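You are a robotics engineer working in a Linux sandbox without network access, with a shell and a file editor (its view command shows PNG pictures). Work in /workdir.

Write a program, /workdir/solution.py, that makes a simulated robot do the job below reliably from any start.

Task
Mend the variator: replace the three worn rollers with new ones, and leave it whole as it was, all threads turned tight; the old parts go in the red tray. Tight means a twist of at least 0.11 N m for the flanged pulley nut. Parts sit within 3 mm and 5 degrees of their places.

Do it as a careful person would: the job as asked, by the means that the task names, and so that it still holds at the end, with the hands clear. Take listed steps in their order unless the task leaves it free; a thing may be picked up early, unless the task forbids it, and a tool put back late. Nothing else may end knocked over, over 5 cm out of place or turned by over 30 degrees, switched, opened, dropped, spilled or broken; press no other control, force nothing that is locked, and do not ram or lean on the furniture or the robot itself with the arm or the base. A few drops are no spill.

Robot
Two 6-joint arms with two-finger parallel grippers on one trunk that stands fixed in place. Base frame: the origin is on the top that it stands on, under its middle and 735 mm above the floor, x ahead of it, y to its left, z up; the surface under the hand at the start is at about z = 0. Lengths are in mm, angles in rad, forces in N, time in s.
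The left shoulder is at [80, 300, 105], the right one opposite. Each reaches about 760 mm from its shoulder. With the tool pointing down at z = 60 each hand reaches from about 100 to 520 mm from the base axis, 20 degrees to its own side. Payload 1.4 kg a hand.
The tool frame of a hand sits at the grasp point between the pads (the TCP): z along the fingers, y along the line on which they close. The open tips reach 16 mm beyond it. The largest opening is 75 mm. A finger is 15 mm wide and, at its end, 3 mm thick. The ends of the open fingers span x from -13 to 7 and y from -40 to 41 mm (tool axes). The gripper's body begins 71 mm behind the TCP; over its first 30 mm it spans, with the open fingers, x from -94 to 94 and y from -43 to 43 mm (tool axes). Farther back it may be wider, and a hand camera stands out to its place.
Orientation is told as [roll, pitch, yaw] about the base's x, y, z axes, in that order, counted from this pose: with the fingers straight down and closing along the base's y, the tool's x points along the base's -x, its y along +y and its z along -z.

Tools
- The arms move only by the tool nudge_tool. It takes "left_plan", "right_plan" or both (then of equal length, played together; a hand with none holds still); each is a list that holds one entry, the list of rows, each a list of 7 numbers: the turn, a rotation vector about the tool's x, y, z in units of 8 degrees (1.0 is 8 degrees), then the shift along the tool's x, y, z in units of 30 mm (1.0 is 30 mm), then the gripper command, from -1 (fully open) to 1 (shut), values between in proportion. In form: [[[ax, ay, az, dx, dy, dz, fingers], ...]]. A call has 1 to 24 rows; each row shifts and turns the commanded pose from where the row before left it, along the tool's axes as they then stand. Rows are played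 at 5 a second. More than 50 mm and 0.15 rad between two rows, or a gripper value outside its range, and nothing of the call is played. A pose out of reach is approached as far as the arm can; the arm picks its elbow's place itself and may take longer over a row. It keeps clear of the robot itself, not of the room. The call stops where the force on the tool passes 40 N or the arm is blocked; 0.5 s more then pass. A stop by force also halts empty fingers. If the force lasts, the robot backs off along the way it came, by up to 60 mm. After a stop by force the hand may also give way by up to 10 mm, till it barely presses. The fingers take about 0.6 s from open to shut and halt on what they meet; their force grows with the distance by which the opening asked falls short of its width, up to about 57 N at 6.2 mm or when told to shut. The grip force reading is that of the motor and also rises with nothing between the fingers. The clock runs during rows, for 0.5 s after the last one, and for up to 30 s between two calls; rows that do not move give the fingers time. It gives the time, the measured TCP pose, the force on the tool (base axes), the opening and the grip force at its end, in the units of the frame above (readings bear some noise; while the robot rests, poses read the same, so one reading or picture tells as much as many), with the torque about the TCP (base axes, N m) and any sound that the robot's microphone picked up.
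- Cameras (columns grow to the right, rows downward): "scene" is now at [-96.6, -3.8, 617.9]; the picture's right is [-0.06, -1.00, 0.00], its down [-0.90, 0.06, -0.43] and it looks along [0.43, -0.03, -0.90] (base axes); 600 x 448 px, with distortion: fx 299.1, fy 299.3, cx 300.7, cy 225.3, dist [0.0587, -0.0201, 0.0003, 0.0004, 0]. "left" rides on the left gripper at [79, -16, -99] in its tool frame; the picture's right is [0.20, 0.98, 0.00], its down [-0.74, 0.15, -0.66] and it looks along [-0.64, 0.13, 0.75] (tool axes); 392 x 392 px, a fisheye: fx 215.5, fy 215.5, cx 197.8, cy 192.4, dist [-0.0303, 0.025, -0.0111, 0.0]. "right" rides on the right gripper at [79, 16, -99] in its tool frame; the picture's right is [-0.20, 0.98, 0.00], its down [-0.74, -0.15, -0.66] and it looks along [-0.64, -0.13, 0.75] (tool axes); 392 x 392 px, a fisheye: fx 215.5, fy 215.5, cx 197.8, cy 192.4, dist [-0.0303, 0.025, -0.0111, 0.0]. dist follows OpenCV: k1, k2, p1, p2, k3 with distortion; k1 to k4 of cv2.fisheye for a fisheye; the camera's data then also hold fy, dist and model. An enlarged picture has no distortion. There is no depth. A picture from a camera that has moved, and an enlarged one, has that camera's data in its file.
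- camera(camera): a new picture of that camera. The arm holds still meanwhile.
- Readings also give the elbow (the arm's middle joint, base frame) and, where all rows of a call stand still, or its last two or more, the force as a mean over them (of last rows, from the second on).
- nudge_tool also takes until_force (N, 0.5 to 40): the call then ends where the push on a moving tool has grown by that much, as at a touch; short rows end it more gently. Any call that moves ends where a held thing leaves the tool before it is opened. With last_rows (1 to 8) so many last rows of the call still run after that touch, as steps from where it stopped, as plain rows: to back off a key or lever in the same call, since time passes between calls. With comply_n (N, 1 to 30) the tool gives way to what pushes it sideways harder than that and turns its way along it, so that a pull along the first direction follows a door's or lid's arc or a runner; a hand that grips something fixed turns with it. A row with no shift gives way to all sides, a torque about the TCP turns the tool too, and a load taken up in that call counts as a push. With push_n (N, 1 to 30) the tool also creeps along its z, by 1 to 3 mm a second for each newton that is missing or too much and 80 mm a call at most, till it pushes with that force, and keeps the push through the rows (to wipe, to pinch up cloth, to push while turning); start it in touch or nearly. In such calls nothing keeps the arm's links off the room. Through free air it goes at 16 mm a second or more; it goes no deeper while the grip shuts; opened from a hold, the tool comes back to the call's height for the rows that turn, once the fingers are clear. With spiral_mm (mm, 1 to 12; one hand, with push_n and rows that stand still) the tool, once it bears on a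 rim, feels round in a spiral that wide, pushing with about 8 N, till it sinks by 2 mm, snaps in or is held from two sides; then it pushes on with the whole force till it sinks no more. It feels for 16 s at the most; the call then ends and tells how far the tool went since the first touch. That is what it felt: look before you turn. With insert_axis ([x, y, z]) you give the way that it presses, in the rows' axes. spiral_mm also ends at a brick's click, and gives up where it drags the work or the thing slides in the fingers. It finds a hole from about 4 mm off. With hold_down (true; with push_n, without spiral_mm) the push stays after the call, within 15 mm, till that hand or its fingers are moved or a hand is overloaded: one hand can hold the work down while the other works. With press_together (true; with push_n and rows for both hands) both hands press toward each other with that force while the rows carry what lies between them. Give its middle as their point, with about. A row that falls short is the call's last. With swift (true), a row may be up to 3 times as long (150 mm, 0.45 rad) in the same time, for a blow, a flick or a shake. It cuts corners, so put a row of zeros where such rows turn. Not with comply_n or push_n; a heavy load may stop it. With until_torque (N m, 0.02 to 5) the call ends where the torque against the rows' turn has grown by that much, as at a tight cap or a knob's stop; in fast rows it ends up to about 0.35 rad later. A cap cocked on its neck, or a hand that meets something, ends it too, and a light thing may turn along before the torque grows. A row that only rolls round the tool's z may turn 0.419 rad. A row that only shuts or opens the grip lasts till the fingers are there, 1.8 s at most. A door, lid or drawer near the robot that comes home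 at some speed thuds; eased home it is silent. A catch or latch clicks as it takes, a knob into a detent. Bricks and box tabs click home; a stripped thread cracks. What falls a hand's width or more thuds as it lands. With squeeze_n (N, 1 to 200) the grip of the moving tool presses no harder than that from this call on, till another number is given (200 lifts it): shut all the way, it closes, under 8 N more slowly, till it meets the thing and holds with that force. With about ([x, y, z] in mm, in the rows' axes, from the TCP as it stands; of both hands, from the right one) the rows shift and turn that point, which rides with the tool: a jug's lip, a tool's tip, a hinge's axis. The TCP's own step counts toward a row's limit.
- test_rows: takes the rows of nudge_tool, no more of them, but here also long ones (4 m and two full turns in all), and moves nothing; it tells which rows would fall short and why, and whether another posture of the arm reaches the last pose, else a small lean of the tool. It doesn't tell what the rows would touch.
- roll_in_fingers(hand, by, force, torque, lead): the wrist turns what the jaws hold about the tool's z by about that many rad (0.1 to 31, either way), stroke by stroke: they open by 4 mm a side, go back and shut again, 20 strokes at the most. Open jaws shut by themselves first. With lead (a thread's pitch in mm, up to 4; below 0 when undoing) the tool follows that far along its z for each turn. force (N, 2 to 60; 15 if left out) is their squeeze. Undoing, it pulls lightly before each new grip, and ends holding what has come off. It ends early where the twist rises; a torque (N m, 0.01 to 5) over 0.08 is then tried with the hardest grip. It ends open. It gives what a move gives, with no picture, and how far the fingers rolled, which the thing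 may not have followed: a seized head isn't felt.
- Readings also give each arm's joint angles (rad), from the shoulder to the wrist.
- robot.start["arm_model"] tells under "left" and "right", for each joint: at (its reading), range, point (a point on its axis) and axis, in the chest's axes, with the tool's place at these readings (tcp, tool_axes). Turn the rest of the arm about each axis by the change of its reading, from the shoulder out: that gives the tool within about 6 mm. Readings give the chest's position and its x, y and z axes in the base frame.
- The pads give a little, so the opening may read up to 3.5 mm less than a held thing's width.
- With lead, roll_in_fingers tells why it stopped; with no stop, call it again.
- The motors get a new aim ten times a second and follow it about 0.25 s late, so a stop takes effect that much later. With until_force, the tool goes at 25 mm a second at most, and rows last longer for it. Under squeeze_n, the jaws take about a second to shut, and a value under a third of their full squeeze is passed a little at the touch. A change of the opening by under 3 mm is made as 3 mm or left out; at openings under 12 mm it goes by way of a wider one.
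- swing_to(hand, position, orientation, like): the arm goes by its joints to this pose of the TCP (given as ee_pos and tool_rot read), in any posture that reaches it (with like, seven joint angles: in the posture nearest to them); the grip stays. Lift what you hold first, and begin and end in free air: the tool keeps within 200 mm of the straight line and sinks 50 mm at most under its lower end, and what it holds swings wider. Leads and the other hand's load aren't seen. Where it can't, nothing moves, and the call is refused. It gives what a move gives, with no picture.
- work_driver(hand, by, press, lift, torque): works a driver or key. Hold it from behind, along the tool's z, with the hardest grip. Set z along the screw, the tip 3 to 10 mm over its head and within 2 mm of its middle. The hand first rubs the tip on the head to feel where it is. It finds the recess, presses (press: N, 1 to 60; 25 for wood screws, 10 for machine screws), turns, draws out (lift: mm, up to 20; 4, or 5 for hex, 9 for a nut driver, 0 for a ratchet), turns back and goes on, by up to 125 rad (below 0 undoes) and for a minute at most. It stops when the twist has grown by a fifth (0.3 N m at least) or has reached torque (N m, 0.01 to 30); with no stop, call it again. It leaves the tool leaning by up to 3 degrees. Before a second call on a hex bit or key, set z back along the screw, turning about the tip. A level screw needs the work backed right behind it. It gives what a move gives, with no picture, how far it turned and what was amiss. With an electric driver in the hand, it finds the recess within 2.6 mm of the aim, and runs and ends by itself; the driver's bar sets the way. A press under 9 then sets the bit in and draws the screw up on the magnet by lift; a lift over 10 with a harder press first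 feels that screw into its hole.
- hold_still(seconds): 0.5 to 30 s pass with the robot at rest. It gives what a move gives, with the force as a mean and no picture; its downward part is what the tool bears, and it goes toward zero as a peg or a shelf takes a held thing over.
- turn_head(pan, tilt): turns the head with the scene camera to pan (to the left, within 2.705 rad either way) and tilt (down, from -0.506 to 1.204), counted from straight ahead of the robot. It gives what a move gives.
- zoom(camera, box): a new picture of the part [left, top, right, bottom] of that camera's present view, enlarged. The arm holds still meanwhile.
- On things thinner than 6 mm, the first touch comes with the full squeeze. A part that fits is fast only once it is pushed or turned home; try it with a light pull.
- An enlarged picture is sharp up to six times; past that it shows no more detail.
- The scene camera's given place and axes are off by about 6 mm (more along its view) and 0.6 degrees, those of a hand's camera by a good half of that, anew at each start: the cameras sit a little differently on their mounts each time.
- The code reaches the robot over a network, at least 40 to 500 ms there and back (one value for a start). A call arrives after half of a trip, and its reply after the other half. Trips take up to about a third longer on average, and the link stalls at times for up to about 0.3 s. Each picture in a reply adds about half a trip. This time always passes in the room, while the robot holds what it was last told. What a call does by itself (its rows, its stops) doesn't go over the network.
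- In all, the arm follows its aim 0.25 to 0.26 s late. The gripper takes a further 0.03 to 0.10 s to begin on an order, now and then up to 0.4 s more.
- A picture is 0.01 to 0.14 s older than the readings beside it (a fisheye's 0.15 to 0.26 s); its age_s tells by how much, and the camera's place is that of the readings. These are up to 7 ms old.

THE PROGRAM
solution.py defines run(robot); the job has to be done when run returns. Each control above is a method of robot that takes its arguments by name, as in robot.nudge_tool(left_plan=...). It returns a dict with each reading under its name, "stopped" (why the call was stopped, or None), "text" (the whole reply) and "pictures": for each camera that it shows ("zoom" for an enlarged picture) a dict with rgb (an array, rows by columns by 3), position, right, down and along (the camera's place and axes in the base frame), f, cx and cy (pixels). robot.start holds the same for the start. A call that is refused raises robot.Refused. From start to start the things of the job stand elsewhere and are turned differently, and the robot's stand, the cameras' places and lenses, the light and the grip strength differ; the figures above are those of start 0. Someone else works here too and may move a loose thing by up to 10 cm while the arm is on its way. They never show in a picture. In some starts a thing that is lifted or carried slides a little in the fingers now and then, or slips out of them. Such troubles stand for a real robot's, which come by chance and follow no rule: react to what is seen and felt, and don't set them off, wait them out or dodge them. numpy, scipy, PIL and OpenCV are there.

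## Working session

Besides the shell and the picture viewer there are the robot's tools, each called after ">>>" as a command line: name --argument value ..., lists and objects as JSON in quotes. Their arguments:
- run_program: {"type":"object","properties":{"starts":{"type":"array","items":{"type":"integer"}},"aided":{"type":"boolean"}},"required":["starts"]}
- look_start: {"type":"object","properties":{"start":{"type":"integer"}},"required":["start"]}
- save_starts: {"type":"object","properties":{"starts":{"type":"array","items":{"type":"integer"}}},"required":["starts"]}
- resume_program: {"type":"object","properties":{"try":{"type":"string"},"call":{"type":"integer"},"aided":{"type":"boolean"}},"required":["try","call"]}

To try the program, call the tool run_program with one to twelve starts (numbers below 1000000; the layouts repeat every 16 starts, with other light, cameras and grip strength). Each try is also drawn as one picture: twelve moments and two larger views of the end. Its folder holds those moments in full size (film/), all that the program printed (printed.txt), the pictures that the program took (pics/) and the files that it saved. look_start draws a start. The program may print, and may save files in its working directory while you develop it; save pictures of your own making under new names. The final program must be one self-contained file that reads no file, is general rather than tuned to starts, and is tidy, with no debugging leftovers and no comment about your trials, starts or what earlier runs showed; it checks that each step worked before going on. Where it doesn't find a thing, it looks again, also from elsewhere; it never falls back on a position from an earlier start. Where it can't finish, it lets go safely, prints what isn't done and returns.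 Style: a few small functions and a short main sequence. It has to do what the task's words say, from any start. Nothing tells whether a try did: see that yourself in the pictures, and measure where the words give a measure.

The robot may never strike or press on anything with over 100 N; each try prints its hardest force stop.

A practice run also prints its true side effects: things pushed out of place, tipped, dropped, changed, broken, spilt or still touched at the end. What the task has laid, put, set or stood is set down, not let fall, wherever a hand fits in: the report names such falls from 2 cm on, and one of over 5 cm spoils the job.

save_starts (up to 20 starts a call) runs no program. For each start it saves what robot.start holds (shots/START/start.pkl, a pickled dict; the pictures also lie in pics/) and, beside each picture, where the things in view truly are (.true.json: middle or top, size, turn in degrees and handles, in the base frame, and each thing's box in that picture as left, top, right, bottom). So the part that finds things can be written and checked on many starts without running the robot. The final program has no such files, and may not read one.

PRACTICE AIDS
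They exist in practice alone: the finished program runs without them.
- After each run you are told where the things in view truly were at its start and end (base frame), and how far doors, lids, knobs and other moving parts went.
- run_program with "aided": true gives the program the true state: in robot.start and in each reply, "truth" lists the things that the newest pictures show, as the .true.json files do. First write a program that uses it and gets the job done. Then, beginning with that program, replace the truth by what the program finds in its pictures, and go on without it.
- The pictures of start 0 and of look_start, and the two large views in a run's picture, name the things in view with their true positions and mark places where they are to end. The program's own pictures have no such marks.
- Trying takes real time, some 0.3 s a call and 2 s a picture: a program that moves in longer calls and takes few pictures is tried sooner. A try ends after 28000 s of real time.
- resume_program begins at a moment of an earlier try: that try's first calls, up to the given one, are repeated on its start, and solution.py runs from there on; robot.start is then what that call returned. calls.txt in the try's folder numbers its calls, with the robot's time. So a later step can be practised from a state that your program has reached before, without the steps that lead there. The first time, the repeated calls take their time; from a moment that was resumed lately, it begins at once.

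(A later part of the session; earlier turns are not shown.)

```bash
cd /workdir; cat src/c_hand.py src/d_scene.py
```

```text
# ---------------------------------------------------------------- hands

class Hand:
    """One arm with its gripper and camera. All poses given to it and by it are true ones, as far as it knows."""

    JOINTS = [0, 1, 3, 4, 5, 6]
    PLAY = np.radians([0.2, 0.15, 0.2, 0.3, 0.3, 0.3])
    STICKING = np.radians([0.08, 0.48, 0.32, 0.2, 0.15, 0.14])  # how far a joint's aim must lead for it to move
    JUMPS = np.radians([0, 1, 0, 0, 0.5, 0])  # a joint that starts with a jump is not used for less than this
    ELBOW_Y = -365.  # beyond this an elbow would come near the wall at the bench's right end

    def __init__(self, robot, side):
        self.robot, self.side, self.reply = robot, side, robot.start
        model, chest = robot.start['arm_model'][side], np.array(robot.start['chest position'])
        self.axes, self.pivots, self.rest, self.limits = (np.array(model[key])[self.JOINTS]
                                                          for key in ('axis', 'point', 'at', 'range'))
        self.pivots += chest
        self.home, self.goal, self.lead = self.reading, self.reading, np.zeros(6)
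        self.mount = np.linalg.inv(self.reading) @ lens_pose(robot.start['pictures'][side])
        self.grip, self.wide, self.load = -1., 75., 0.  # the fingers' command, their last opening, the width gripped
        self.part = self.held = self.source = None  # what it carries, its pose in the hand, and where the hand took it
        # The error's terms: joint offsets, sag, play, the tool's own offset, and that of the whole bench.
        self.error = np.zeros(30)
        self.doubt = spread(*np.radians([1, 1, 1, 1.5, 2.5, 3.5]), *np.radians([0, 1, 5, 10, 5, 0]) / 1000, *self.PLAY,
                            1, 1, 1, *[0.007] * 3, 4, 4, 2, 0.005, 0.005, 0.012)

    def tell(self, name):
        return np.array(self.reply[f'{self.side}_{name}'], float)

    @property
    def reading(self):
        return pose(self.tell('ee_pos'), Rotation.from_euler('xyz', self.tell('tool_rot')).as_matrix() @ DOWN)

    @property
    def joints(self):
        return self.tell('joint angles')[self.JOINTS]

    @property
    def opening(self):
        return float(self.tell('gripper_width'))

    @property
    def pose(self):
        return moved(self.reading, self.error_terms(self.joints) @ self.error)

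    @property
    def miss(self):
        """The step from where the fingertips are to where they were last sent."""
        return step_to(self.pose @ pose(TIP * UP), self.goal @ pose(TIP * UP))

    def bearing(self, point):
        return heading(point - self.pivots[0])

    def chain(self, joints):
        """The tool's pose at these joint angles, its step for a turn of each joint, and the elbow's place."""
        T, axes, pivots = np.eye(4), [], []
        for axis, pivot, angle in zip(self.axes, self.pivots, joints - self.rest):
            axes.append(T[:3, :3] @ axis)
            pivots.append(place(T, pivot))
            R = turn(axis * angle)
            T = T @ pose(pivot - R @ pivot, R)
        T = T @ self.home
        return T, np.c_[np.cross(axes, T[:3, 3] - np.array(pivots)), axes].T, pivots[2]

    def error_terms(self, joints):
        T, J, _ = self.chain(joints)
        lever = (carried(T[:3, :3] @ [-44, 0, -90]) @ J)[2]
        return np.hstack([J, J * lever, J, np.kron(np.eye(2), T[:3, :3]), carried(T[:3, 3] - [250, 0, 0])])

    def solve(self, T, joints=None):
        """The joint readings that bring the tool to T, and how far they stay from their limits (-1: there are none)."""
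        if joints is None:
            bearing = self.bearing(T[:3, 3] - 44 * T[:3, 0] - 150 * T[:3, 2])
            roll = wrap(heading(T[:3, 1]) - np.pi / 2 - bearing)
            joints = np.array([bearing * self.axes[0, 2], 0.3, 1.5, 1.3, np.pi / 2, roll * self.axes[5, 2]])
        for _ in range(25):
            at, J, elbow = self.chain(joints)
            miss = step_to(moved(at, self.error_terms(joints) @ self.error), T)
            change = np.linalg.lstsq(J, miss, rcond=None)[0]
            joints = joints + change / max(1, np.abs(change).max() / 0.4)
            if np.abs(change).max() < 2e-4:
                slacks = [*(joints - self.limits[:, 0]), *(self.limits[:, 1] - joints), (elbow[1] - self.ELBOW_Y) / 260]
                return joints, max(min(slacks), -0.9)
        return joints, -1.

    def trace(self, poses):
        """The joint readings along these poses, and the least slack after the first."""
        way = [self.solve(poses[0], self.joints)]
        for T in poses[1:]:
            way.append(self.solve(T, way[-1][0]))
        return np.array([joints for joints, _ in way]), min(slack for _, slack in way[1:])

    def reaches(self, *poses, slack=0.03):
        return all(self.solve(T)[1] > slack for T in poses)

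    def leaned(self, T):
        """T, with the fingers leaning away from the shoulder if the wrist cannot bend far enough for it."""
        for _ in range(40):
            joints, slack = self.solve(T)
            if joints[3] < self.limits[3, 1] - 0.02 and slack > -1:
                break
            T = moved(T, np.r_[0, 0, 0, -0.02 * flat(self.bearing(T[:3, 3]) + np.pi / 2)])
        return T

    def call(self, name, **arguments):
        before = self.joints
        self.reply = getattr(self.robot, name)(**arguments)
        change = np.linalg.norm(self.joints - before)
        keep = np.ones(30)
        keep[12:18] = np.exp(-change / 0.6)
        self.error *= keep
        self.doubt *= np.outer(keep, keep)
        self.doubt[12:18, 12:18] += spread(*self.PLAY) * (1 - keep[12] ** 2 + min(0.1, change * 20))
        self.lead *= not self.reply['stopped']
        if self.load and (self.opening < self.load / 2 - 2 or 'left the tool' in str(self.reply['stopped'])):
            name, self.load, self.part = self.part.name if self.part else 'part', 0., None
            raise Mishap(f'the {name} slipped out of the {self.side} hand')
        return self.reply['stopped']

    @staticmethod
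    def rows(aims, grip):
        steps = [step_to(np.eye(4), np.linalg.inv(A) @ B) for A, B in itertools.pairwise(aims)]
        return [[*map(float, np.r_[step[3:] / np.radians(8), step[:3] / 30, grip])] for step in steps]

    def play(self, aims, **options):
        """Plays the steps between these aims and a row of rest. Tells why it was stopped, if it was."""
        rows = self.rows(stepped([*aims, aims[-1]], 48, 0.148), self.grip)
        for first in range(0, len(rows), 24):
            if stopped := self.call('nudge_tool', **{f'{self.side}_plan': [rows[first:first + 24]]}, **options):
                return stopped
            if any(float(short) > 8 for short in re.findall(r'would meet[^;]*; short by (\d+)', self.reply['text'])):
                self.call('nudge_tool', **{f'{self.side}_plan': [self.rows([pose(), pose(-25 * UP)], self.grip)]})
                raise Mishap(f'the {self.side} arm came too near the robot itself')
        return None

    def spare(self, way):
        """The way in joint angles, with the jumpy joints left still if they would barely move."""
        still = np.ptp(way, axis=0) < self.JUMPS
        T, J, _ = self.chain(way[-1])
        J = np.diag([1, 1, 1, 30, 30, 30]) @ carried(TIP * T[:3, 2]) @ J
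        dropped = (way - way[0]) * still
        return way - dropped + dropped @ (np.linalg.pinv(J * ~still) @ J).T

    def follow(self, poses, pace=30., swing=0.138, **options):
        """Moves by as much as lies between these poses, one after the other, by pace mm and swing rad a row at most."""
        way, slack = self.trace(stepped(poses, pace, swing))
        if slack == -1:
            raise Mishap(f'a way is out of reach of the {self.side} arm')
        self.goal, aims = poses[-1], [self.chain(way[0] + self.lead)[0]]
        for before, after in itertools.pairwise(self.spare(way)):
            self.lead = np.clip(self.lead + 5 * (after - before), -self.STICKING, self.STICKING)
            aims.append(self.chain(after + self.lead)[0])
        stopped = self.play(aims, **options)
        if stopped and not options:
            raise Mishap(f'the {self.side} arm was stopped ({stopped})')
        return stopped

    def check_arrival(self, within):
        if np.linalg.norm(self.miss[:3]) > within:
            raise Mishap(f'the {self.side} hand did not get where it should')

    def lift(self, height, pace=8.):
        pressed = moved(self.pose, np.clip(self.miss[2], -5, 0) * UP)
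        self.follow([pressed, self.leaned(moved(self.pose, height * UP))], pace)

    def ease(self, start, T, *heights):
        """Creeps down the last bit to T, which the sticking joints follow best."""
        self.follow([start] + [moved(T, height * UP) for height in (*heights, 3, 2, 1.5, 1, 0.5, 0)], 8)

    def go(self, T, within=5.):
        """Comes down to T; till the fingertips are that near, it rises a little and comes again."""
        self.ease(self.pose, T)
        for _ in range(3):
            if np.linalg.norm(self.miss * [1, 1, 0.35, 8, 8, 25]) > within and self.miss[2] > -7:
                self.ease(moved(self.pose, 0.25 * self.miss), T, 8, 8)
        self.check_arrival(7)

    def lower(self, T):
        """Goes slowly down to T, pressing a little if need be. Tells whether it got there."""
        for _ in range(3):
            self.follow([self.pose, T], 1.5)
            if -1.5 < self.miss[2] < 2.8:
                break
        return self.miss[2] > -3

    def aloft(self, T):
        """T at the travelling height, well away from the mast and from the arm's own foot."""
        hanging = place(self.held, self.part.hull)[:, 2].max() if self.part else 0
        at = np.r_[T[:2, 3], max(T[2, 3], 155, SHAFT_Z + hanging)]
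        for centre, radius in ((np.zeros(3), 150), (self.pivots[0], 195)) * 3:
            at[0] = max(at[0], 95)
            at += max(0, radius - apart(at, centre)) * flat(heading(at - centre))
        return self.leaned(pose(at, T[:3, :3]))

    def route(self, start, end):
        """The poses on the way up from start, across and down to end."""
        ends = [self.aloft(T) for T in (start, end)]
        first, last = (self.solve(T)[0] for T in ends)
        count = int(max(np.abs(last - first).max() / 0.26, apart(ends[0][:3, 3], ends[1][:3, 3]) / 64)) + 1
        across = []
        for share in np.linspace(0, 1, count + 1)[1:-1]:
            joints = first + share * (last - first)
            turned = moved(self.chain(joints)[0], self.error_terms(joints) @ self.error)
            across.append(self.aloft(pose(ends[0][:3, 3] * (1 - share) + ends[1][:3, 3] * share, turned[:3, :3])))
        up, down = (self.leaned(moved(T, max(0, 95 - T[2, 3]) * UP)) for T in (start, end))
        return [start, up, ends[0], *across, ends[1], down, self.leaned(end)]

    def travel(self, T):
        self.follow(self.route(self.pose, T), 33)
        self.check_arrival(25)

    def allows(self, T, opening, margin=6):
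        """Whether the arm can travel to T and move a little there, opened so wide, without meeting the robot itself."""
        if not self.reaches(T, moved(T, 18 * UP)):
            return False
        near = [moved(T, margin * flat(angle) + up * UP) for up in (16, -3) for angle in np.arange(4) * np.pi / 2]
        way, slack = self.trace(self.route(self.pose, T) + near)
        rows = self.rows([self.chain(joints)[0] for joints in (way[0], *way[1:][-24:])], 1 - 2 * opening / 75)
        return slack > -0.03 and 'every row is in reach' in self.robot.test_rows(**{f'{self.side}_plan': [rows]})

    def open_to(self, width):
        self.part, self.load, self.wide, self.grip = None, 0., width, 1 - 2 * width / 75
        self.play([pose()])

    def take(self, *widths):
        """Shuts the fingers on a thing of this width, or of one between these."""
        self.grip = 1.
        self.play([pose()], squeeze_n=40)
        if not min(widths) - 2.2 < self.opening < max(widths) + 2.2:
            raise Mishap(f'the {self.side} fingers shut to {self.opening} mm, not {widths[0]:.1f}')
        self.load = self.opening

    def look(self, points, covered=True):
        """An enlarged view of these points, in which the fingers and, if covered, the part in them hide things."""
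        T, covers = self.pose, fingers(self.opening)
        if covered and self.part:
            covers.append(place(self.held, 1.04 * self.part.hull))
        picture = enlarge(self.robot, self.side, T @ self.mount, points)
        return View(picture, T @ self.mount, [place(T, cover) for cover in covers])

    def spot(self, part, guesses, doubt):
        """The part's pose near the guesses from a new picture, or None."""
        margin = part.radius + 2 + 2.5 * np.sqrt(doubt.diagonal()[:3].max())
        region = np.vstack([drum(margin, 0, sides=8), drum(12, -10, 16, sides=4)])
        T, _, met = self.look(guesses[0][:3, 3] + region, False).find(part.shape, guesses, doubt)
        return T if met > 0.45 else None

    def locate(self, part, guesses, doubt):
        T = self.spot(part, guesses, doubt)
        if T is None:
            raise Mishap(f'the {self.side} camera does not show the {part.name} where it should be')
        return T

    def carry(self, part, T, source):
        """Notes that it now carries the part, which was at T when the hand was at source."""
        self.part, self.held, self.source = part, squared(np.linalg.inv(source) @ T), source

    def measure_held(self):
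        """Looks how the carried part sits in the fingers, where it may have slid."""
        T = self.pose
        axes = np.kron(np.eye(2), T[:3, :3])
        seen = self.spot(self.part, [T @ self.held], axes @ spread(2, 0.6, 2, 0.012, 0.03, 0.03) @ axes.T)
        if seen is not None:
            self.held = np.linalg.inv(T) @ seen

    def find_fingers(self):
        """Learns where the camera sits from where it shows the open fingertips."""
        parts = fingers(self.opening)
        shape = [(part, 'warm', -1) for part in parts[:2]] + [(part, None, 0) for part in parts[2:]]
        view = View(enlarge(self.robot, self.side, self.mount, grid((25, -20), (-55, 55), [TIP])), self.mount)
        T, _, met = view.find(shape, [pose()], spread(3.5, 3.5, 3.5, 1e-4, 1e-4, 1e-4))
        if met > 0.6:
            self.mount = np.linalg.inv(T) @ self.mount
        return met > 0.6

    def sight(self, variator):
        """Looks at the variator, whose pose is known, and learns the arm's error from it. Gives the view, or None."""
        view = self.look(place(variator, np.vstack([drum(82, 0, sides=8), drum(58, 95, sides=8)])))
        slope = -carried(variator[:3, 3] - self.pose[:3, 3]) @ self.error_terms(self.joints)
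        doubt = slope @ self.doubt @ slope.T + spread(*[0.05] * 3, *[3e-4] * 3)
        seen, left, met = view.find(VARIATOR, [variator], doubt)
        if met < 0.4:
            return None
        gain = self.doubt @ slope.T @ np.linalg.inv(doubt)
        self.doubt = self.doubt - gain @ (doubt - left) @ gain.T
        back = variator @ np.linalg.inv(seen)
        true = back @ self.pose
        for _ in range(2):
            self.error = self.error - gain @ carried(variator[:3, 3] - true[:3, 3]) @ step_to(self.pose, true)
        view.camera, view.covers = back @ view.camera, [place(back, cover) for cover in view.covers]
        return view


# ---------------------------------------------------------------- the bench as the head sees it

CELL = 2.
TABLE = np.dstack(np.meshgrid(np.arange(-80, 560, CELL), np.arange(-420, 420, CELL), [0], indexing='ij'))


def head_view(robot, camera, points):
    return View(enlarge(robot, 'scene', camera, points), camera)


def find_variator(robot):
    """The variator's pose and the true pose of the head's camera, or None."""
    camera = lens_pose(robot.camera(camera='scene')['pictures']['scene'])
    wide = head_view(robot, camera, grid((-60, 500), (-330, 330), [0]))
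    steps = grid(np.arange(-140, 190, 5), np.arange(-260, 260, 5), *[[0]] * 4)
    turns = [upright([250, 0, 0], yaw) for yaw in np.radians(np.arange(-45, 45, 6))]
    marks = np.array([wide.scores(VARIATOR, T, steps, 4) for T in turns])
    k, j = np.unravel_index(marks.argmax(), marks.shape)
    rough = moved(turns[k], steps[j])
    view = head_view(robot, camera, place(rough, drum(115, 0, 90, sides=8)))
    seen, _, met = view.find(VARIATOR, [rough], spread(6, 6, 4, 0.008, 0.008, 0.06))
    if met < 0.5:
        return None
    # The variator stands upright on the table, so what is seen of its height and tilt is the camera's error;
    # and so is the way from the base's origin to where the mast's foot is seen.
    off = carried(camera[:3, 3] - seen[:3, 3])
    doubt = np.linalg.inv(off) @ spread(3.5, 3.5, 4.5, 0.006, 0.006, 0.006) @ np.linalg.inv(off).T
    tilt = step_to(upright([*seen[:2, 3], 0], heading(seen[:3, 0])), seen)[2:5]
    true = moved(seen, -doubt[:, 2:5] @ np.linalg.solve(doubt[2:5, 2:5], tilt))
    variator = upright([*true[:2, 3], 0], heading(true[:3, 0]))
    wide.camera = variator @ np.linalg.inv(seen) @ camera
    foot, _, met = wide.find(MAST, [pose()], spread(6, 6, 0.01, 1e-4, 1e-4, 1e-4))
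    return [moved(T, -foot[:2, 3] * (met > 0.7)) for T in (variator, wide.camera)]


def look_round(robot):
    """What find_variator gives, with the head turned elsewhere if need be."""
    if seen := find_variator(robot):
        return seen
    for pan, tilt in ((0, 1.05), (0.3, 1.1), (-0.3, 1.1)):
        robot.turn_head(pan=pan, tilt=tilt)
        if seen := find_variator(robot):
            return seen
    raise Trouble('the variator was not found')


def depth_in(mask):
    """For each cell of the table, how far it lies inside the mask."""
    return CELL * cv2.distanceTransform(np.pad(mask, 1).astype(np.uint8), cv2.DIST_L2, 5)[1:-1, 1:-1]


def peaks(mask, least, gap):
    """Up to five points of the table that lie deepest inside the mask, at least so deep and so far apart."""
    depth = depth_in(mask)
    depth, points = cv2.GaussianBlur(depth, (0, 0), 1.5) * (depth >= least), []
    while depth.max() > 0 and len(points) < 5:
        points.append(TABLE[np.unravel_index(depth.argmax(), depth.shape)])
        depth *= apart(TABLE, points[-1]) > gap
    return points


def red_at(view, points):
    return view.shows(points) & (view.share('green', points) < -0.19)


def tray_spots(view):
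    """Points in the tray, well away from its walls, with room for a roller, the roomiest first."""
    foot, free, rim = (red_at(view, TABLE + height * UP) for height in (0, 14, 28))
    spots = peaks(free & (depth_in(binary_fill_holes(foot) & binary_fill_holes(rim)) > 14), 11, 14)
    if not spots:
        raise Mishap('the tray was not seen')
    return spots


class Bench:
    """The two hands and what is known of the things before them."""

    def __init__(self, robot):
        self.robot, self.hands = robot, [Hand(robot, side) for side in ('left', 'right')]
        self.variator, self.eye = look_round(robot)
        self.axis = self.variator[:3, 3]
        self.main = min(self.hands, key=lambda hand: apart(hand.pivots[0], self.axis))
        self.ready, self.takers = set(), [self.main]  # the hands that know their errors, and those fit for the step
        self.posts, self.turn = 0., 0.  # how the sheave's posts are turned, and how the plate was
        self.unfilled, self.askew = set(), set()  # channels that await a new roller, and those where one lies askew
        self.seated = []  # the poses of the rollers that are in their places
        self.laid, self.tried = {}, []  # where parts were laid down, and the grips that were tried on them
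        self.plated, self.binned, self.tight = True, 0, False  # plate on, worn rollers in the tray, nut tight
        self.bare, self.heights = np.zeros(TABLE.shape[:2], bool), np.full(TABLE.shape[:2], 55.)
        self.open = apart(TABLE, (200, 0)) < 190
        self.first_tones = self.survey().tones(TABLE + 12 * UP)
        self.open = self.bare

    def close_view(self):
        return head_view(self.robot, self.eye, self.axis + drum(62, 55, 105, sides=8))

    def survey(self, view=None):
        """Maps where the table is bare and how high things may stand, as far as the view, or the head, shows it."""
        self.overview = view = view or head_view(self.robot, self.eye, grid((-40, 480), (-380, 380), [0]))
        shown, tones = view.shows(TABLE), cv2.GaussianBlur(view.tones(TABLE), (0, 0), 1.2)
        if (shown & self.open).sum() > 300:
            self.wood = np.median(tones[shown & self.open], 0)
            blue, green, light = (tones - self.wood).transpose(2, 0, 1)
            bare = (abs(blue) < 0.2) & (abs(green) < 0.037) & (abs(light) < 0.7)
            low = ((abs(blue) < 0.2) & (green > -0.11)) | ((green > 0.06) & (blue < 4 * green))  # wood, rollers
            tray = depth_in(depth_in(green < -0.2) < 20) < 28
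            heights = np.select([bare, tray & (green < -0.037), low], [0, 30, 18],
                                np.maximum(55, 1.5 * depth_in(~low)))
            self.bare, self.heights = np.where(shown, bare, self.bare), np.where(shown, heights, self.heights)
            self.level(place(self.variator, np.vstack([drum(100, 0), drum(55, 100)])))
            for T in self.seated:
                self.heights[apart(TABLE, T[:3, 3]) < 10] = CHANNEL_Z + 10
        return view

    def level(self, hull):
        """Takes a thing off the map of heights."""
        self.heights[self.overview.shows(TABLE) & ~self.overview.shows(TABLE, [hull])] = 0

    def spots(self, part, view, region=True):
        """Where the view shows the part's colour in about its size, other than in its place."""
        points, hidden = TABLE + 12 * UP, [place(T, 1.2 * NEW.hull) for T in self.seated if part is not PLATE]
        tones = view.tones(points) - self.wood
        mask = part.matches(tones)
        if part is PLATE:
            mask &= view.shows(points, [self.axis + drum(58, 30, 75)]) | (tones[..., 2] < 0.1)
        if part is WORN:
            hidden += [place(T, 1.15 * other.hull) for other, T in self.laid.items() if other is not WORN]
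            darkness = cv2.morphologyEx(tones[..., 2], cv2.MORPH_BLACKHAT, np.ones((17, 17)))
            mask &= darkness > np.where(tones[..., 0] > 0.11, 0.2, 0.35)
        mask = cv2.morphologyEx(mask.astype(np.uint8), cv2.MORPH_CLOSE, np.ones((5, 5))) > 0
        mask &= view.shows(points, hidden) & (apart(points, (0, 0)) < 560) & (region | (part is NEW))
        spots = peaks(mask, max(3.9, 0.35 * part.radius), 1.4 * part.radius)
        return sorted((self.first_met(view, at + 12 * UP) for at in spots), key=lambda at: -at[2])

    def first_met(self, view, at):
        """Where a thing lies that the view shows at this point above the table: there, or on the variator before it."""
        ray = np.array([view.point_at(view.project(at), height) for height in np.arange(124, 11, -2)])
        met = np.flatnonzero((self.clearance(ray) < 0) & (apart(ray, self.axis) < 60))
        return ray[max(0, met[0] - 4)] if met.size else at

    def changes(self, view):
        """Where the head's view shows the variator's top or differs from its first one."""
        differs = (np.abs(view.tones(TABLE + 12 * UP) - self.first_tones) > (0.1, 0.05, 0.3)).any(-1)
        return differs | (view.shows(TABLE + 12 * UP) & ~view.shows(TABLE + 12 * UP, [self.axis + drum(48, 70, 85)]))

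    def clearance(self, points):
        """How far each point stays from the variator, the mast and the arms' feet."""
        drums = [(57.5, 57.5), (51, 69), (11, 88), (7, SHAFT_Z)] + [(47.6, 80), (32, 85), (14, NUT_Z)] * self.plated
        solids = [(self.axis, radius, top) for radius, top in drums]
        solids += [(self.axis + out * flat(self.posts + k * PLATE.period), 1.8, 89)
                   for k in range(3) for out in (41, 44, 47)]
        solids += [((0, 0), 52, 25), ((0, 0), 45, 55), (np.outer(70 - points[:, 2], (LEAN, 0)), 21, 700)]
        solids += [(hand.pivots[0], 40, 140) for hand in self.hands]
        base = (np.abs(place(np.linalg.inv(self.variator), points)) - [70, 70, 8]).max(1)
        rim = np.maximum(abs(apart(points, self.axis) - 49) - 2, points[:, 2] - 73.3)
        gaps = [np.maximum(apart(points, at) - radius, points[:, 2] - top) for at, radius, top in solids]
        return np.min([base, rim, *gaps], 0)

    def crowding(self, points):
        """How deep these points may lie within other things, or within the room that the arms keep round their feet."""
        i, j = ((points - TABLE[0, 0])[:, :2] / CELL).round().astype(int).clip(0, np.array(self.bare.shape) - 1).T
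        depths = (self.heights[i, j] > 0) * (self.heights[i, j] + 5 - points[:, 2]).clip(0)
        feet = [max(0, 75 - apart(points, hand.pivots[0]).min()) for hand in self.hands]
        return np.sort(depths)[-8:].mean() + sum(feet)

    def roomy(self, points):
        return not self.crowding(points) and self.clearance(points).min() > 15

    def free_spots(self, radius, near):
        """Points of the table with bare room for a thing of this radius, the roomiest and nearest first."""
        points, room = TABLE[::6, ::6].reshape(-1, 3), depth_in(self.bare)[::6, ::6].ravel()
        cost = 0.15 * apart(points, near) - np.minimum(room, radius + 30)
        usable = (room > radius + 6) & (apart(points, (0, 0)) > 125) & (points[:, 0] > 50) & (points[:, 0] < 400)
        for hand in self.hands:
            usable &= apart(points, hand.pivots[0]) > 170
        return points[usable][np.argsort(cost[usable])]

    def times_tried(self, G):
        return sum(np.linalg.norm(step_to(old, G) / [25, 25, 25, 0.3, 0.3, 0.3]) < 1 for old in self.tried)

    def channel(self, k):
        """The frame of a roller's place, with x outward along its channel."""
        return upright(self.axis, self.posts + np.radians(30 + 60 * k)) @ pose([CHANNEL_R, 0, CHANNEL_Z])

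    def rest(self, *hands):
        for hand in hands:
            if apart(hand.pose[:3, 3], hand.home[:3, 3]) > 30:
                hand.travel(hand.home)

    def use(self, hand):
        """Gives the bench to this hand. The first time, it learns its errors from three views of the variator."""
        self.rest(*set(self.hands) - {hand})
        if hand not in self.ready:
            found = False
            for angle in (0, 1.2, -1.2):
                hand.travel(hand_pose(self.axis + 142 * UP, hand.bearing(self.axis) + angle))
                found = found or hand.find_fingers()
                if found:
                    self.sight(hand)
            if not found:
                raise Mishap(f'the {hand.side} camera does not show the fingers')
            self.ready.add(hand)
        return hand

    def sight(self, hand):
        view = hand.sight(self.variator) or hand.sight(self.variator)
        if not view:
            raise Mishap(f'the {hand.side} camera does not show the variator')
        return view
```

```bash
cd /workdir; cat src/e_carry.py
```

```text
# ---------------------------------------------------------------- loose parts

def lying(view, part, at, tilt):
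    """The part's poses with this tilt, in all directions, that put it where the view shows this point."""
    for yaw in np.radians(np.arange(0, 360, 15)) if 0 < tilt < np.pi else [0]:
        T = upright((0, 0, 0), yaw) @ pose(rotation=turn([tilt, 0, 0]))
        hull = place(T, part.hull)
        middle = view.point_at(view.project(at), at[2] - 12 + hull[:, 2].mean() - hull[:, 2].min())
        yield moved(T, middle - hull.mean(0))


def identify(bench, view, part, at):
    """The pose of the part whose colour the view shows at this point, or None."""
    ray = (at - view.camera[:3, 3]) / np.linalg.norm(at - view.camera[:3, 3])

    def fit(guesses, sway=0.08):
        doubt = spread(*[part.radius / 5] * 3, sway, sway, 0.15)
        doubt[:3, :3] += (part.radius / 2.5) ** 2 * np.outer(ray, ray)
        T, _, met = view.find(part.shape, guesses, doubt)
        if part.period:
            T, _, met = view.find(part.shape, turns_of(part, T), doubt)
        hull = place(T, part.hull)
        gap = min(*bench.clearance(hull), *hull[:, 2])
        return met - max(0, abs(gap) - 10) / 50 - sway, met, T

    fits = [fit(list(lying(view, part, at, tilt)), 0.04 if tilt == part.tilts[0] else 0.08) for tilt in part.tilts]
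    if part is PLATE:  # its rim looks the same from the other face, and when it leans the other way
        T = max(fits, key=lambda fit: fit[1])[2]
        fits += [fit([moved(T, np.r_[0, 0, 0, spin * ray]) @ pose(rotation=turn([flip, 0, 0]))])
                 for spin, flip in grid((0, np.pi), (0, np.pi))[1:]]
    inside = [drum(0.66 * part.radius, part.hull[:, 2].mean())]
    fits = [fit for fit in fits if part.matches(view.tones(place(fit[2], inside)) - bench.wood).mean() > 0.43]
    _, met, T = max(fits, key=lambda fit: fit[0], default=(0, 0, None))
    return T if met > 0.5 else None


def look_down(bench, hand, G):
    """Brings the hand high over this pose and maps the table around it. Gives the view."""
    hand.travel(hand.aloft(G))
    return bench.survey(hand.look(G[:3, 3] * [1, 1, 0] + drum(130, 0, sides=8)))


def visit(bench, at, aspect):
    """Has the nearer hand, turned by aspect, look down on this point. Gives the hand and its view."""
    hand = bench.use(min(bench.hands, key=lambda hand: apart(hand.pivots[0], at) - 120 * (hand in bench.takers)))
    return hand, look_down(bench, hand, hand_pose(np.clip(at, -330, 350), hand.bearing(at) + aspect))


def likely_places(bench, part, aspect):
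    """Where a loose part may be: where it was laid, where the head sees it, and where the hands do on a tour."""
    if part in bench.laid:
        yield np.r_[bench.laid[part][:2, 3], 12]
    for _ in range(2):
        bench.rest(*bench.hands)
        view = bench.survey()
        yield from bench.spots(part, view, bench.changes(view))
    region = (depth_in(bench.open) > 10) | (apart(TABLE, bench.axis) < 130)
    for at in (bench.axis[:2] + (80, 0), (130, -100), (240, -290), (340, -130), (340, 130), (240, 290), (130, 100)):
        with suppress(Mishap):
            yield from bench.spots(part, visit(bench, np.r_[at, 0.], aspect)[1], region)[:2]


def inspect(bench, part, at, aspect):
    """The part's pose as a hand sees it at about this point, or None."""
    view = visit(bench, at, aspect)[0].look(at + drum(part.radius + 35, 0, sides=8))
    near = [spot for spot in bench.spots(part, view) if np.linalg.norm(spot - at) < 23 + part.radius]
    near.sort(key=lambda spot: apart(spot, at))
    fits = (identify(bench, view, part, spot) for spot in [*near[:2], at])
    return next((T for T in fits if T is not None), None)


def seek(bench, part):
    """The pose of a loose part, or None. Of turns that look the same, it gives the one that the part was laid with."""
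    for aspect, at in ((aspect, at) for aspect in (0, 1.4, -1.4) for at in likely_places(bench, part, aspect)):
        with suppress(Mishap):
            if (T := inspect(bench, part, at, aspect)) is not None:
                change = heading((np.linalg.inv(T) @ bench.laid.get(part, T))[:3, 0])
                return T @ upright((0, 0, 0), change - wrap(change, part.period)) if part.period else T
    return None


def holds(bench, part, T):
    """Where fingers can close on the part: the point that their tips aim at, how short they stay, yaw, width, cost."""
    angles = np.arange(-9, 9) * np.pi / 9
    if part is PLATE:  # best such that it can go back on its posts turned as it was
        ahead = heading(T[:3, 0]) - bench.turn + bench.main.bearing(bench.axis)
        return [(place(T, HUB_GRIP * UP), 0, ahead + off, part.width, 1.5 * abs(abs(off) - 1.4)) for off in angles]
    if part is NUT and T[2, 2] > 0.7:
        return [(place(T, NUT_GRIP * UP), 0, heading(T[:3, 0]) + k * part.period, part.width, 0) for k in range(6)]
    along, lies, hull = heading(T[:3, 2]), abs(T[2, 2]) < 0.7, place(T, part.hull)
    by_ends = [(T[:3, 3], 1.5, along + side * np.pi / 2, part.width, 0) for side in (-1, 1) if lies and part is not NUT]
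    return by_ends + [(T[:3, 3], -2 - 2 * lies, yaw, 0.95 * np.ptp(hull @ flat(yaw + np.pi / 2)), 0.2 * lies)
                      for yaw in along + angles]


def askew(part, held, pitch=0.):
    """How far a held part is from the way it should lie, with the hand at this pitch."""
    return abs(np.arccos((np.sin(pitch) * held[0, 2] - np.cos(pitch) * held[2, 2]).clip(-1, 1)) - part.tilts[0])


def best_pitch(part, held):
    pitches = np.radians(np.arange(-38, 29, 2))
    return pitches[np.argmin(askew(part, held, pitches) + 0.1 * abs(pitches))]


def fit_for_work(bench, hand, part, held, width):
    return hand in bench.takers and abs(width - part.width) < 2.3 and askew(part, held) < 0.1


def grip_costs(bench, part, T, G, width):
    """For each hand, what speaks against gripping the part at T with the hand at G, apart from the things around."""
    loose = np.linalg.inv(G) @ T
    held = squared(loose)
    squaring = np.linalg.norm(step_to(loose, held)[3:])
    cost = 4 * askew(part, held, best_pitch(part, held)) + squaring + 10 * squaring ** 2
    cost += 0.8 * bench.times_tried(G)
    for hand in bench.hands:
        twist = abs(wrap(heading(G[:3, 1]) - np.pi / 2 - hand.bearing(T[:3, 3])))
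        effort = apart(hand.pivots[0], T[:3, 3]) / 1500 + 0.02 * twist
        yield hand, cost + effort + 1.5 * (not fit_for_work(bench, hand, part, held, width))


def grips(bench, part, T):
    """Ways to grip a loose part, the best first: the hand, its pose, the part's width and the fingers' opening."""
    hull, ways = place(T, part.hull), []
    floor, sunk = hull[:, 2].min(), min(0, bench.clearance(hull).min())
    slants = np.radians(grid((0, 6, -6, 12, -12, 20, -20, 27, -27, 35, -38), (0, 8, -8, 16, -16, 28, -28)))
    for (point, short, yaw, width, extra), (pitch, lean) in itertools.product(holds(bench, part, T), slants):
        costs = list(grip_costs(bench, part, T, hand_pose(point, yaw, pitch, lean, short), width))
        for opening, rise, worse in ((width + SPARE, 0, 0), (width + 9, 0, 0.3), (width + 9, 3, 0.8)):
            G = hand_pose(point, yaw, pitch, lean, short + rise)
            worse += extra + abs(pitch) + 1.5 * abs(lean) + bench.crowding(place(G, hand_points(round(opening)))) / 10
            ways += [(cost + worse, hand, G, width, round(opening)) for hand, cost in costs]

    def room(points):
        height = points[:, 2].min() - floor + 1
        return min(bench.clearance(points).min() - sunk, height) if height > 0 else 0

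    ways.sort(key=lambda way: way[0])
    for (for_hand, for_tips), (_, hand, G, width, opening) in itertools.product(((9, 2), (5, 1)), ways):
        whole = np.vstack([hand_points(opening), hand_points(round(width))])
        if room(place(G, whole)) > for_tips and room(place(G, hand_points(opening, 22))) > for_hand:
            yield hand, G, width, opening


def pinch(point, angle, side):
    """The tool's pose with the fingers slanting down to this point, in this direction, with one or the other on top."""
    return hand_pose(point, angle + side * np.pi / 2, lean=side * 0.85)


def rim_grips(bench, T):
    """Ways to pinch the plate that lies on its hub, between its slots, in the form in which grips gives them."""
    ways = []
    for slot, past, side in grid((0, 120, 240), range(24, 97, 12), (1, -1)):
        rim = place(T, 38 * flat(np.radians(slot + past)) + 3 * UP)
        angle = heading(T[:3, 3] - rim)
        G = pinch(rim, angle, side)
        points = place(G, hand_points(36))
        if min(*bench.clearance(points) - 8, *points[:, 2]) > 1:
            cost = bench.crowding(points) / 10 + 0.8 * bench.times_tried(G)
            ways += [(cost + abs(wrap(angle - hand.bearing(T[:3, 3]))), hand, G) for hand in bench.hands]
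    return [(hand, G, 2.2, 36) for _, hand, G in sorted(ways, key=lambda way: way[0])]


def choose_grip(bench, part, T):
    """The best grip that the robot can make with room to spare, or else at all."""
    for margin in (6, 2):
        ways = rim_grips(bench, T) if part is PLATE and T[2, 2] < 0 else grips(bench, part, T)
        for hand, G, width, opening in itertools.islice((way for way in ways if way[0].reaches(way[1])), 200):
            if bench.use(hand).allows(G, opening, margin):
                return hand, G, width, opening
    raise Mishap(f'the {part.name} is out of reach')


def pick(bench, part, T):
    """Picks up the loose part at T and gives the hand that has it."""
    bench.level(place(T, 1.3 * part.hull))
    hand, G, width, opening = choose_grip(bench, part, T)
    bench.tried.append(G)
    hand.open_to(opening)
    hand.travel(moved(G, 40 * UP))
    for height, doubt in ((16, spread(3, 3, 2.5, 0.04, 0.04, 0.1)), (0, spread(1, 1, 1.2, 0.03, 0.03, 0.04))):
        seen = hand.locate(part, [T], doubt)
        G, T = upright(seen[:3, 3], step_to(T, seen)[5]) @ pose(-T[:3, 3]) @ G, seen
        hand.go(moved(G, height * UP), 2 if height else 1.2)
    hand.take(width, min(width, part.width))
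    source = hand.pose
    hand.lift(32)
    if hand.pose[2, 3] < G[2, 3] + 15:
        raise Mishap(f'the {part.name} does not come up')
    bench.laid.pop(part, None)
    hand.carry(part, T, source)
    hand.measure_held()
    return hand


def set_down(hand, G):
    hand.travel(moved(G, 22 * UP))
    hand.go(moved(G, 8 * UP))
    hand.lower(moved(G, -1 * UP))
    hand.open_to(hand.load + SPARE)
    hand.lift(30)


def resting_places(bench, hand):
    """Poses in which the hand can lay its part on the bare table, as nearly the right way up as the grip allows."""
    part, pitch, opening = hand.part, best_pitch(hand.part, hand.held), hand.load + SPARE
    for spot in bench.free_spots(part.radius, part.aside * np.sign(hand.pivots[0, :2]))[:150]:
        if any(taker.reaches(hand_pose(spot + 30 * UP, taker.bearing(spot))) for taker in bench.takers):
            for angle in (0, 0.8, -0.8, 1.5, -1.5):
                G = hand_pose(spot, hand.bearing(spot) + angle, pitch)
                hull, points = place(G @ hand.held, part.hull), place(G, hand_points(opening))
                shift = spot - [*hull.mean(0)[:2], min(hull[:, 2].min(), points[:, 2].min() - 2)]
                G, points = moved(G, shift), points + shift
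                if bench.roomy(points) and hand.allows(G, opening):
                    yield G


def turn_over(bench, hand):
    """Turns the pinched plate hub up, stands it on its far rim and lets the near one down."""
    look_down(bench, hand, hand.pose)
    side = np.sign(hand.source[2, 1])
    for spot in bench.free_spots(PLATE.radius, hand.source[:3, 3])[:150]:
        for angle in hand.bearing(spot) + np.array([0, 0.5, -0.5, 1, -1, 1.5, -1.5]):
            steep = pinch(spot + 2 * flat(angle) + 72 * UP, angle, side)
            low = moved(steep, -42 * flat(angle) - 27 * UP)
            points = np.vstack([place(G, hand_points(30)) for G in (steep, low)])
            if bench.roomy(points) and hand.allows(steep, 30) and hand.allows(low, 30):
                hand.travel(moved(steep, 22 * UP))
                hand.lower(steep)
                hand.open_to(30)
                hand.follow([hand.pose, low], 4)
                return hand.lift(30)
    return set_down(hand, hand.source)


def set_aside(bench, hand):
    """Lays the carried part on the table, after a look at the place. If there is no room, it goes back."""
    if hand.load < 8:
        return turn_over(bench, hand)
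    hand.measure_held()
    G = next(resting_places(bench, hand), hand.source)
    look_down(bench, hand, G)
    hand.measure_held()
    G = next(resting_places(bench, hand), G)
    bench.laid[hand.part] = G @ hand.held
    set_down(hand, G)


def found(bench, part):
    T = seek(bench, part)
    if T is None:
        raise Mishap(f'the {part.name} was not found')
    return T


def fetch(bench, part):
    """Picks up the loose part and gives the hand. If the grip is unfit for the work, the part is only laid better."""
    hand = pick(bench, part, found(bench, part))
    if fit_for_work(bench, hand, part, hand.held, hand.load):
        bench.tried.clear()
        return hand
    return set_aside(bench, hand)


def clear_away(bench, part):
    """Tells whether the loose part lies clear of the variator and covers nothing, and moves it if not."""
    T = found(bench, part)
    clear = apart(T[:3, 3], bench.axis) > 58 + part.radius and (part is NUT or T[2, 3] < 5)
    return clear or set_aside(bench, pick(bench, part, T))


def free_hands(bench):
    """Lays down what is still carried, lets go of the rest, and takes the hands out of the head's view."""
    for hand in bench.hands:
        if hand.grip == 1 and not hand.part:
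            hand.open_to(hand.wide)
        if apart(hand.pose[:3, 3], bench.axis) < 70 and hand.pose[2, 3] < 135:
            hand.lift(138 - hand.pose[2, 3], 4)
        if hand.part:
            set_aside(bench, hand)
        bench.rest(hand)
```

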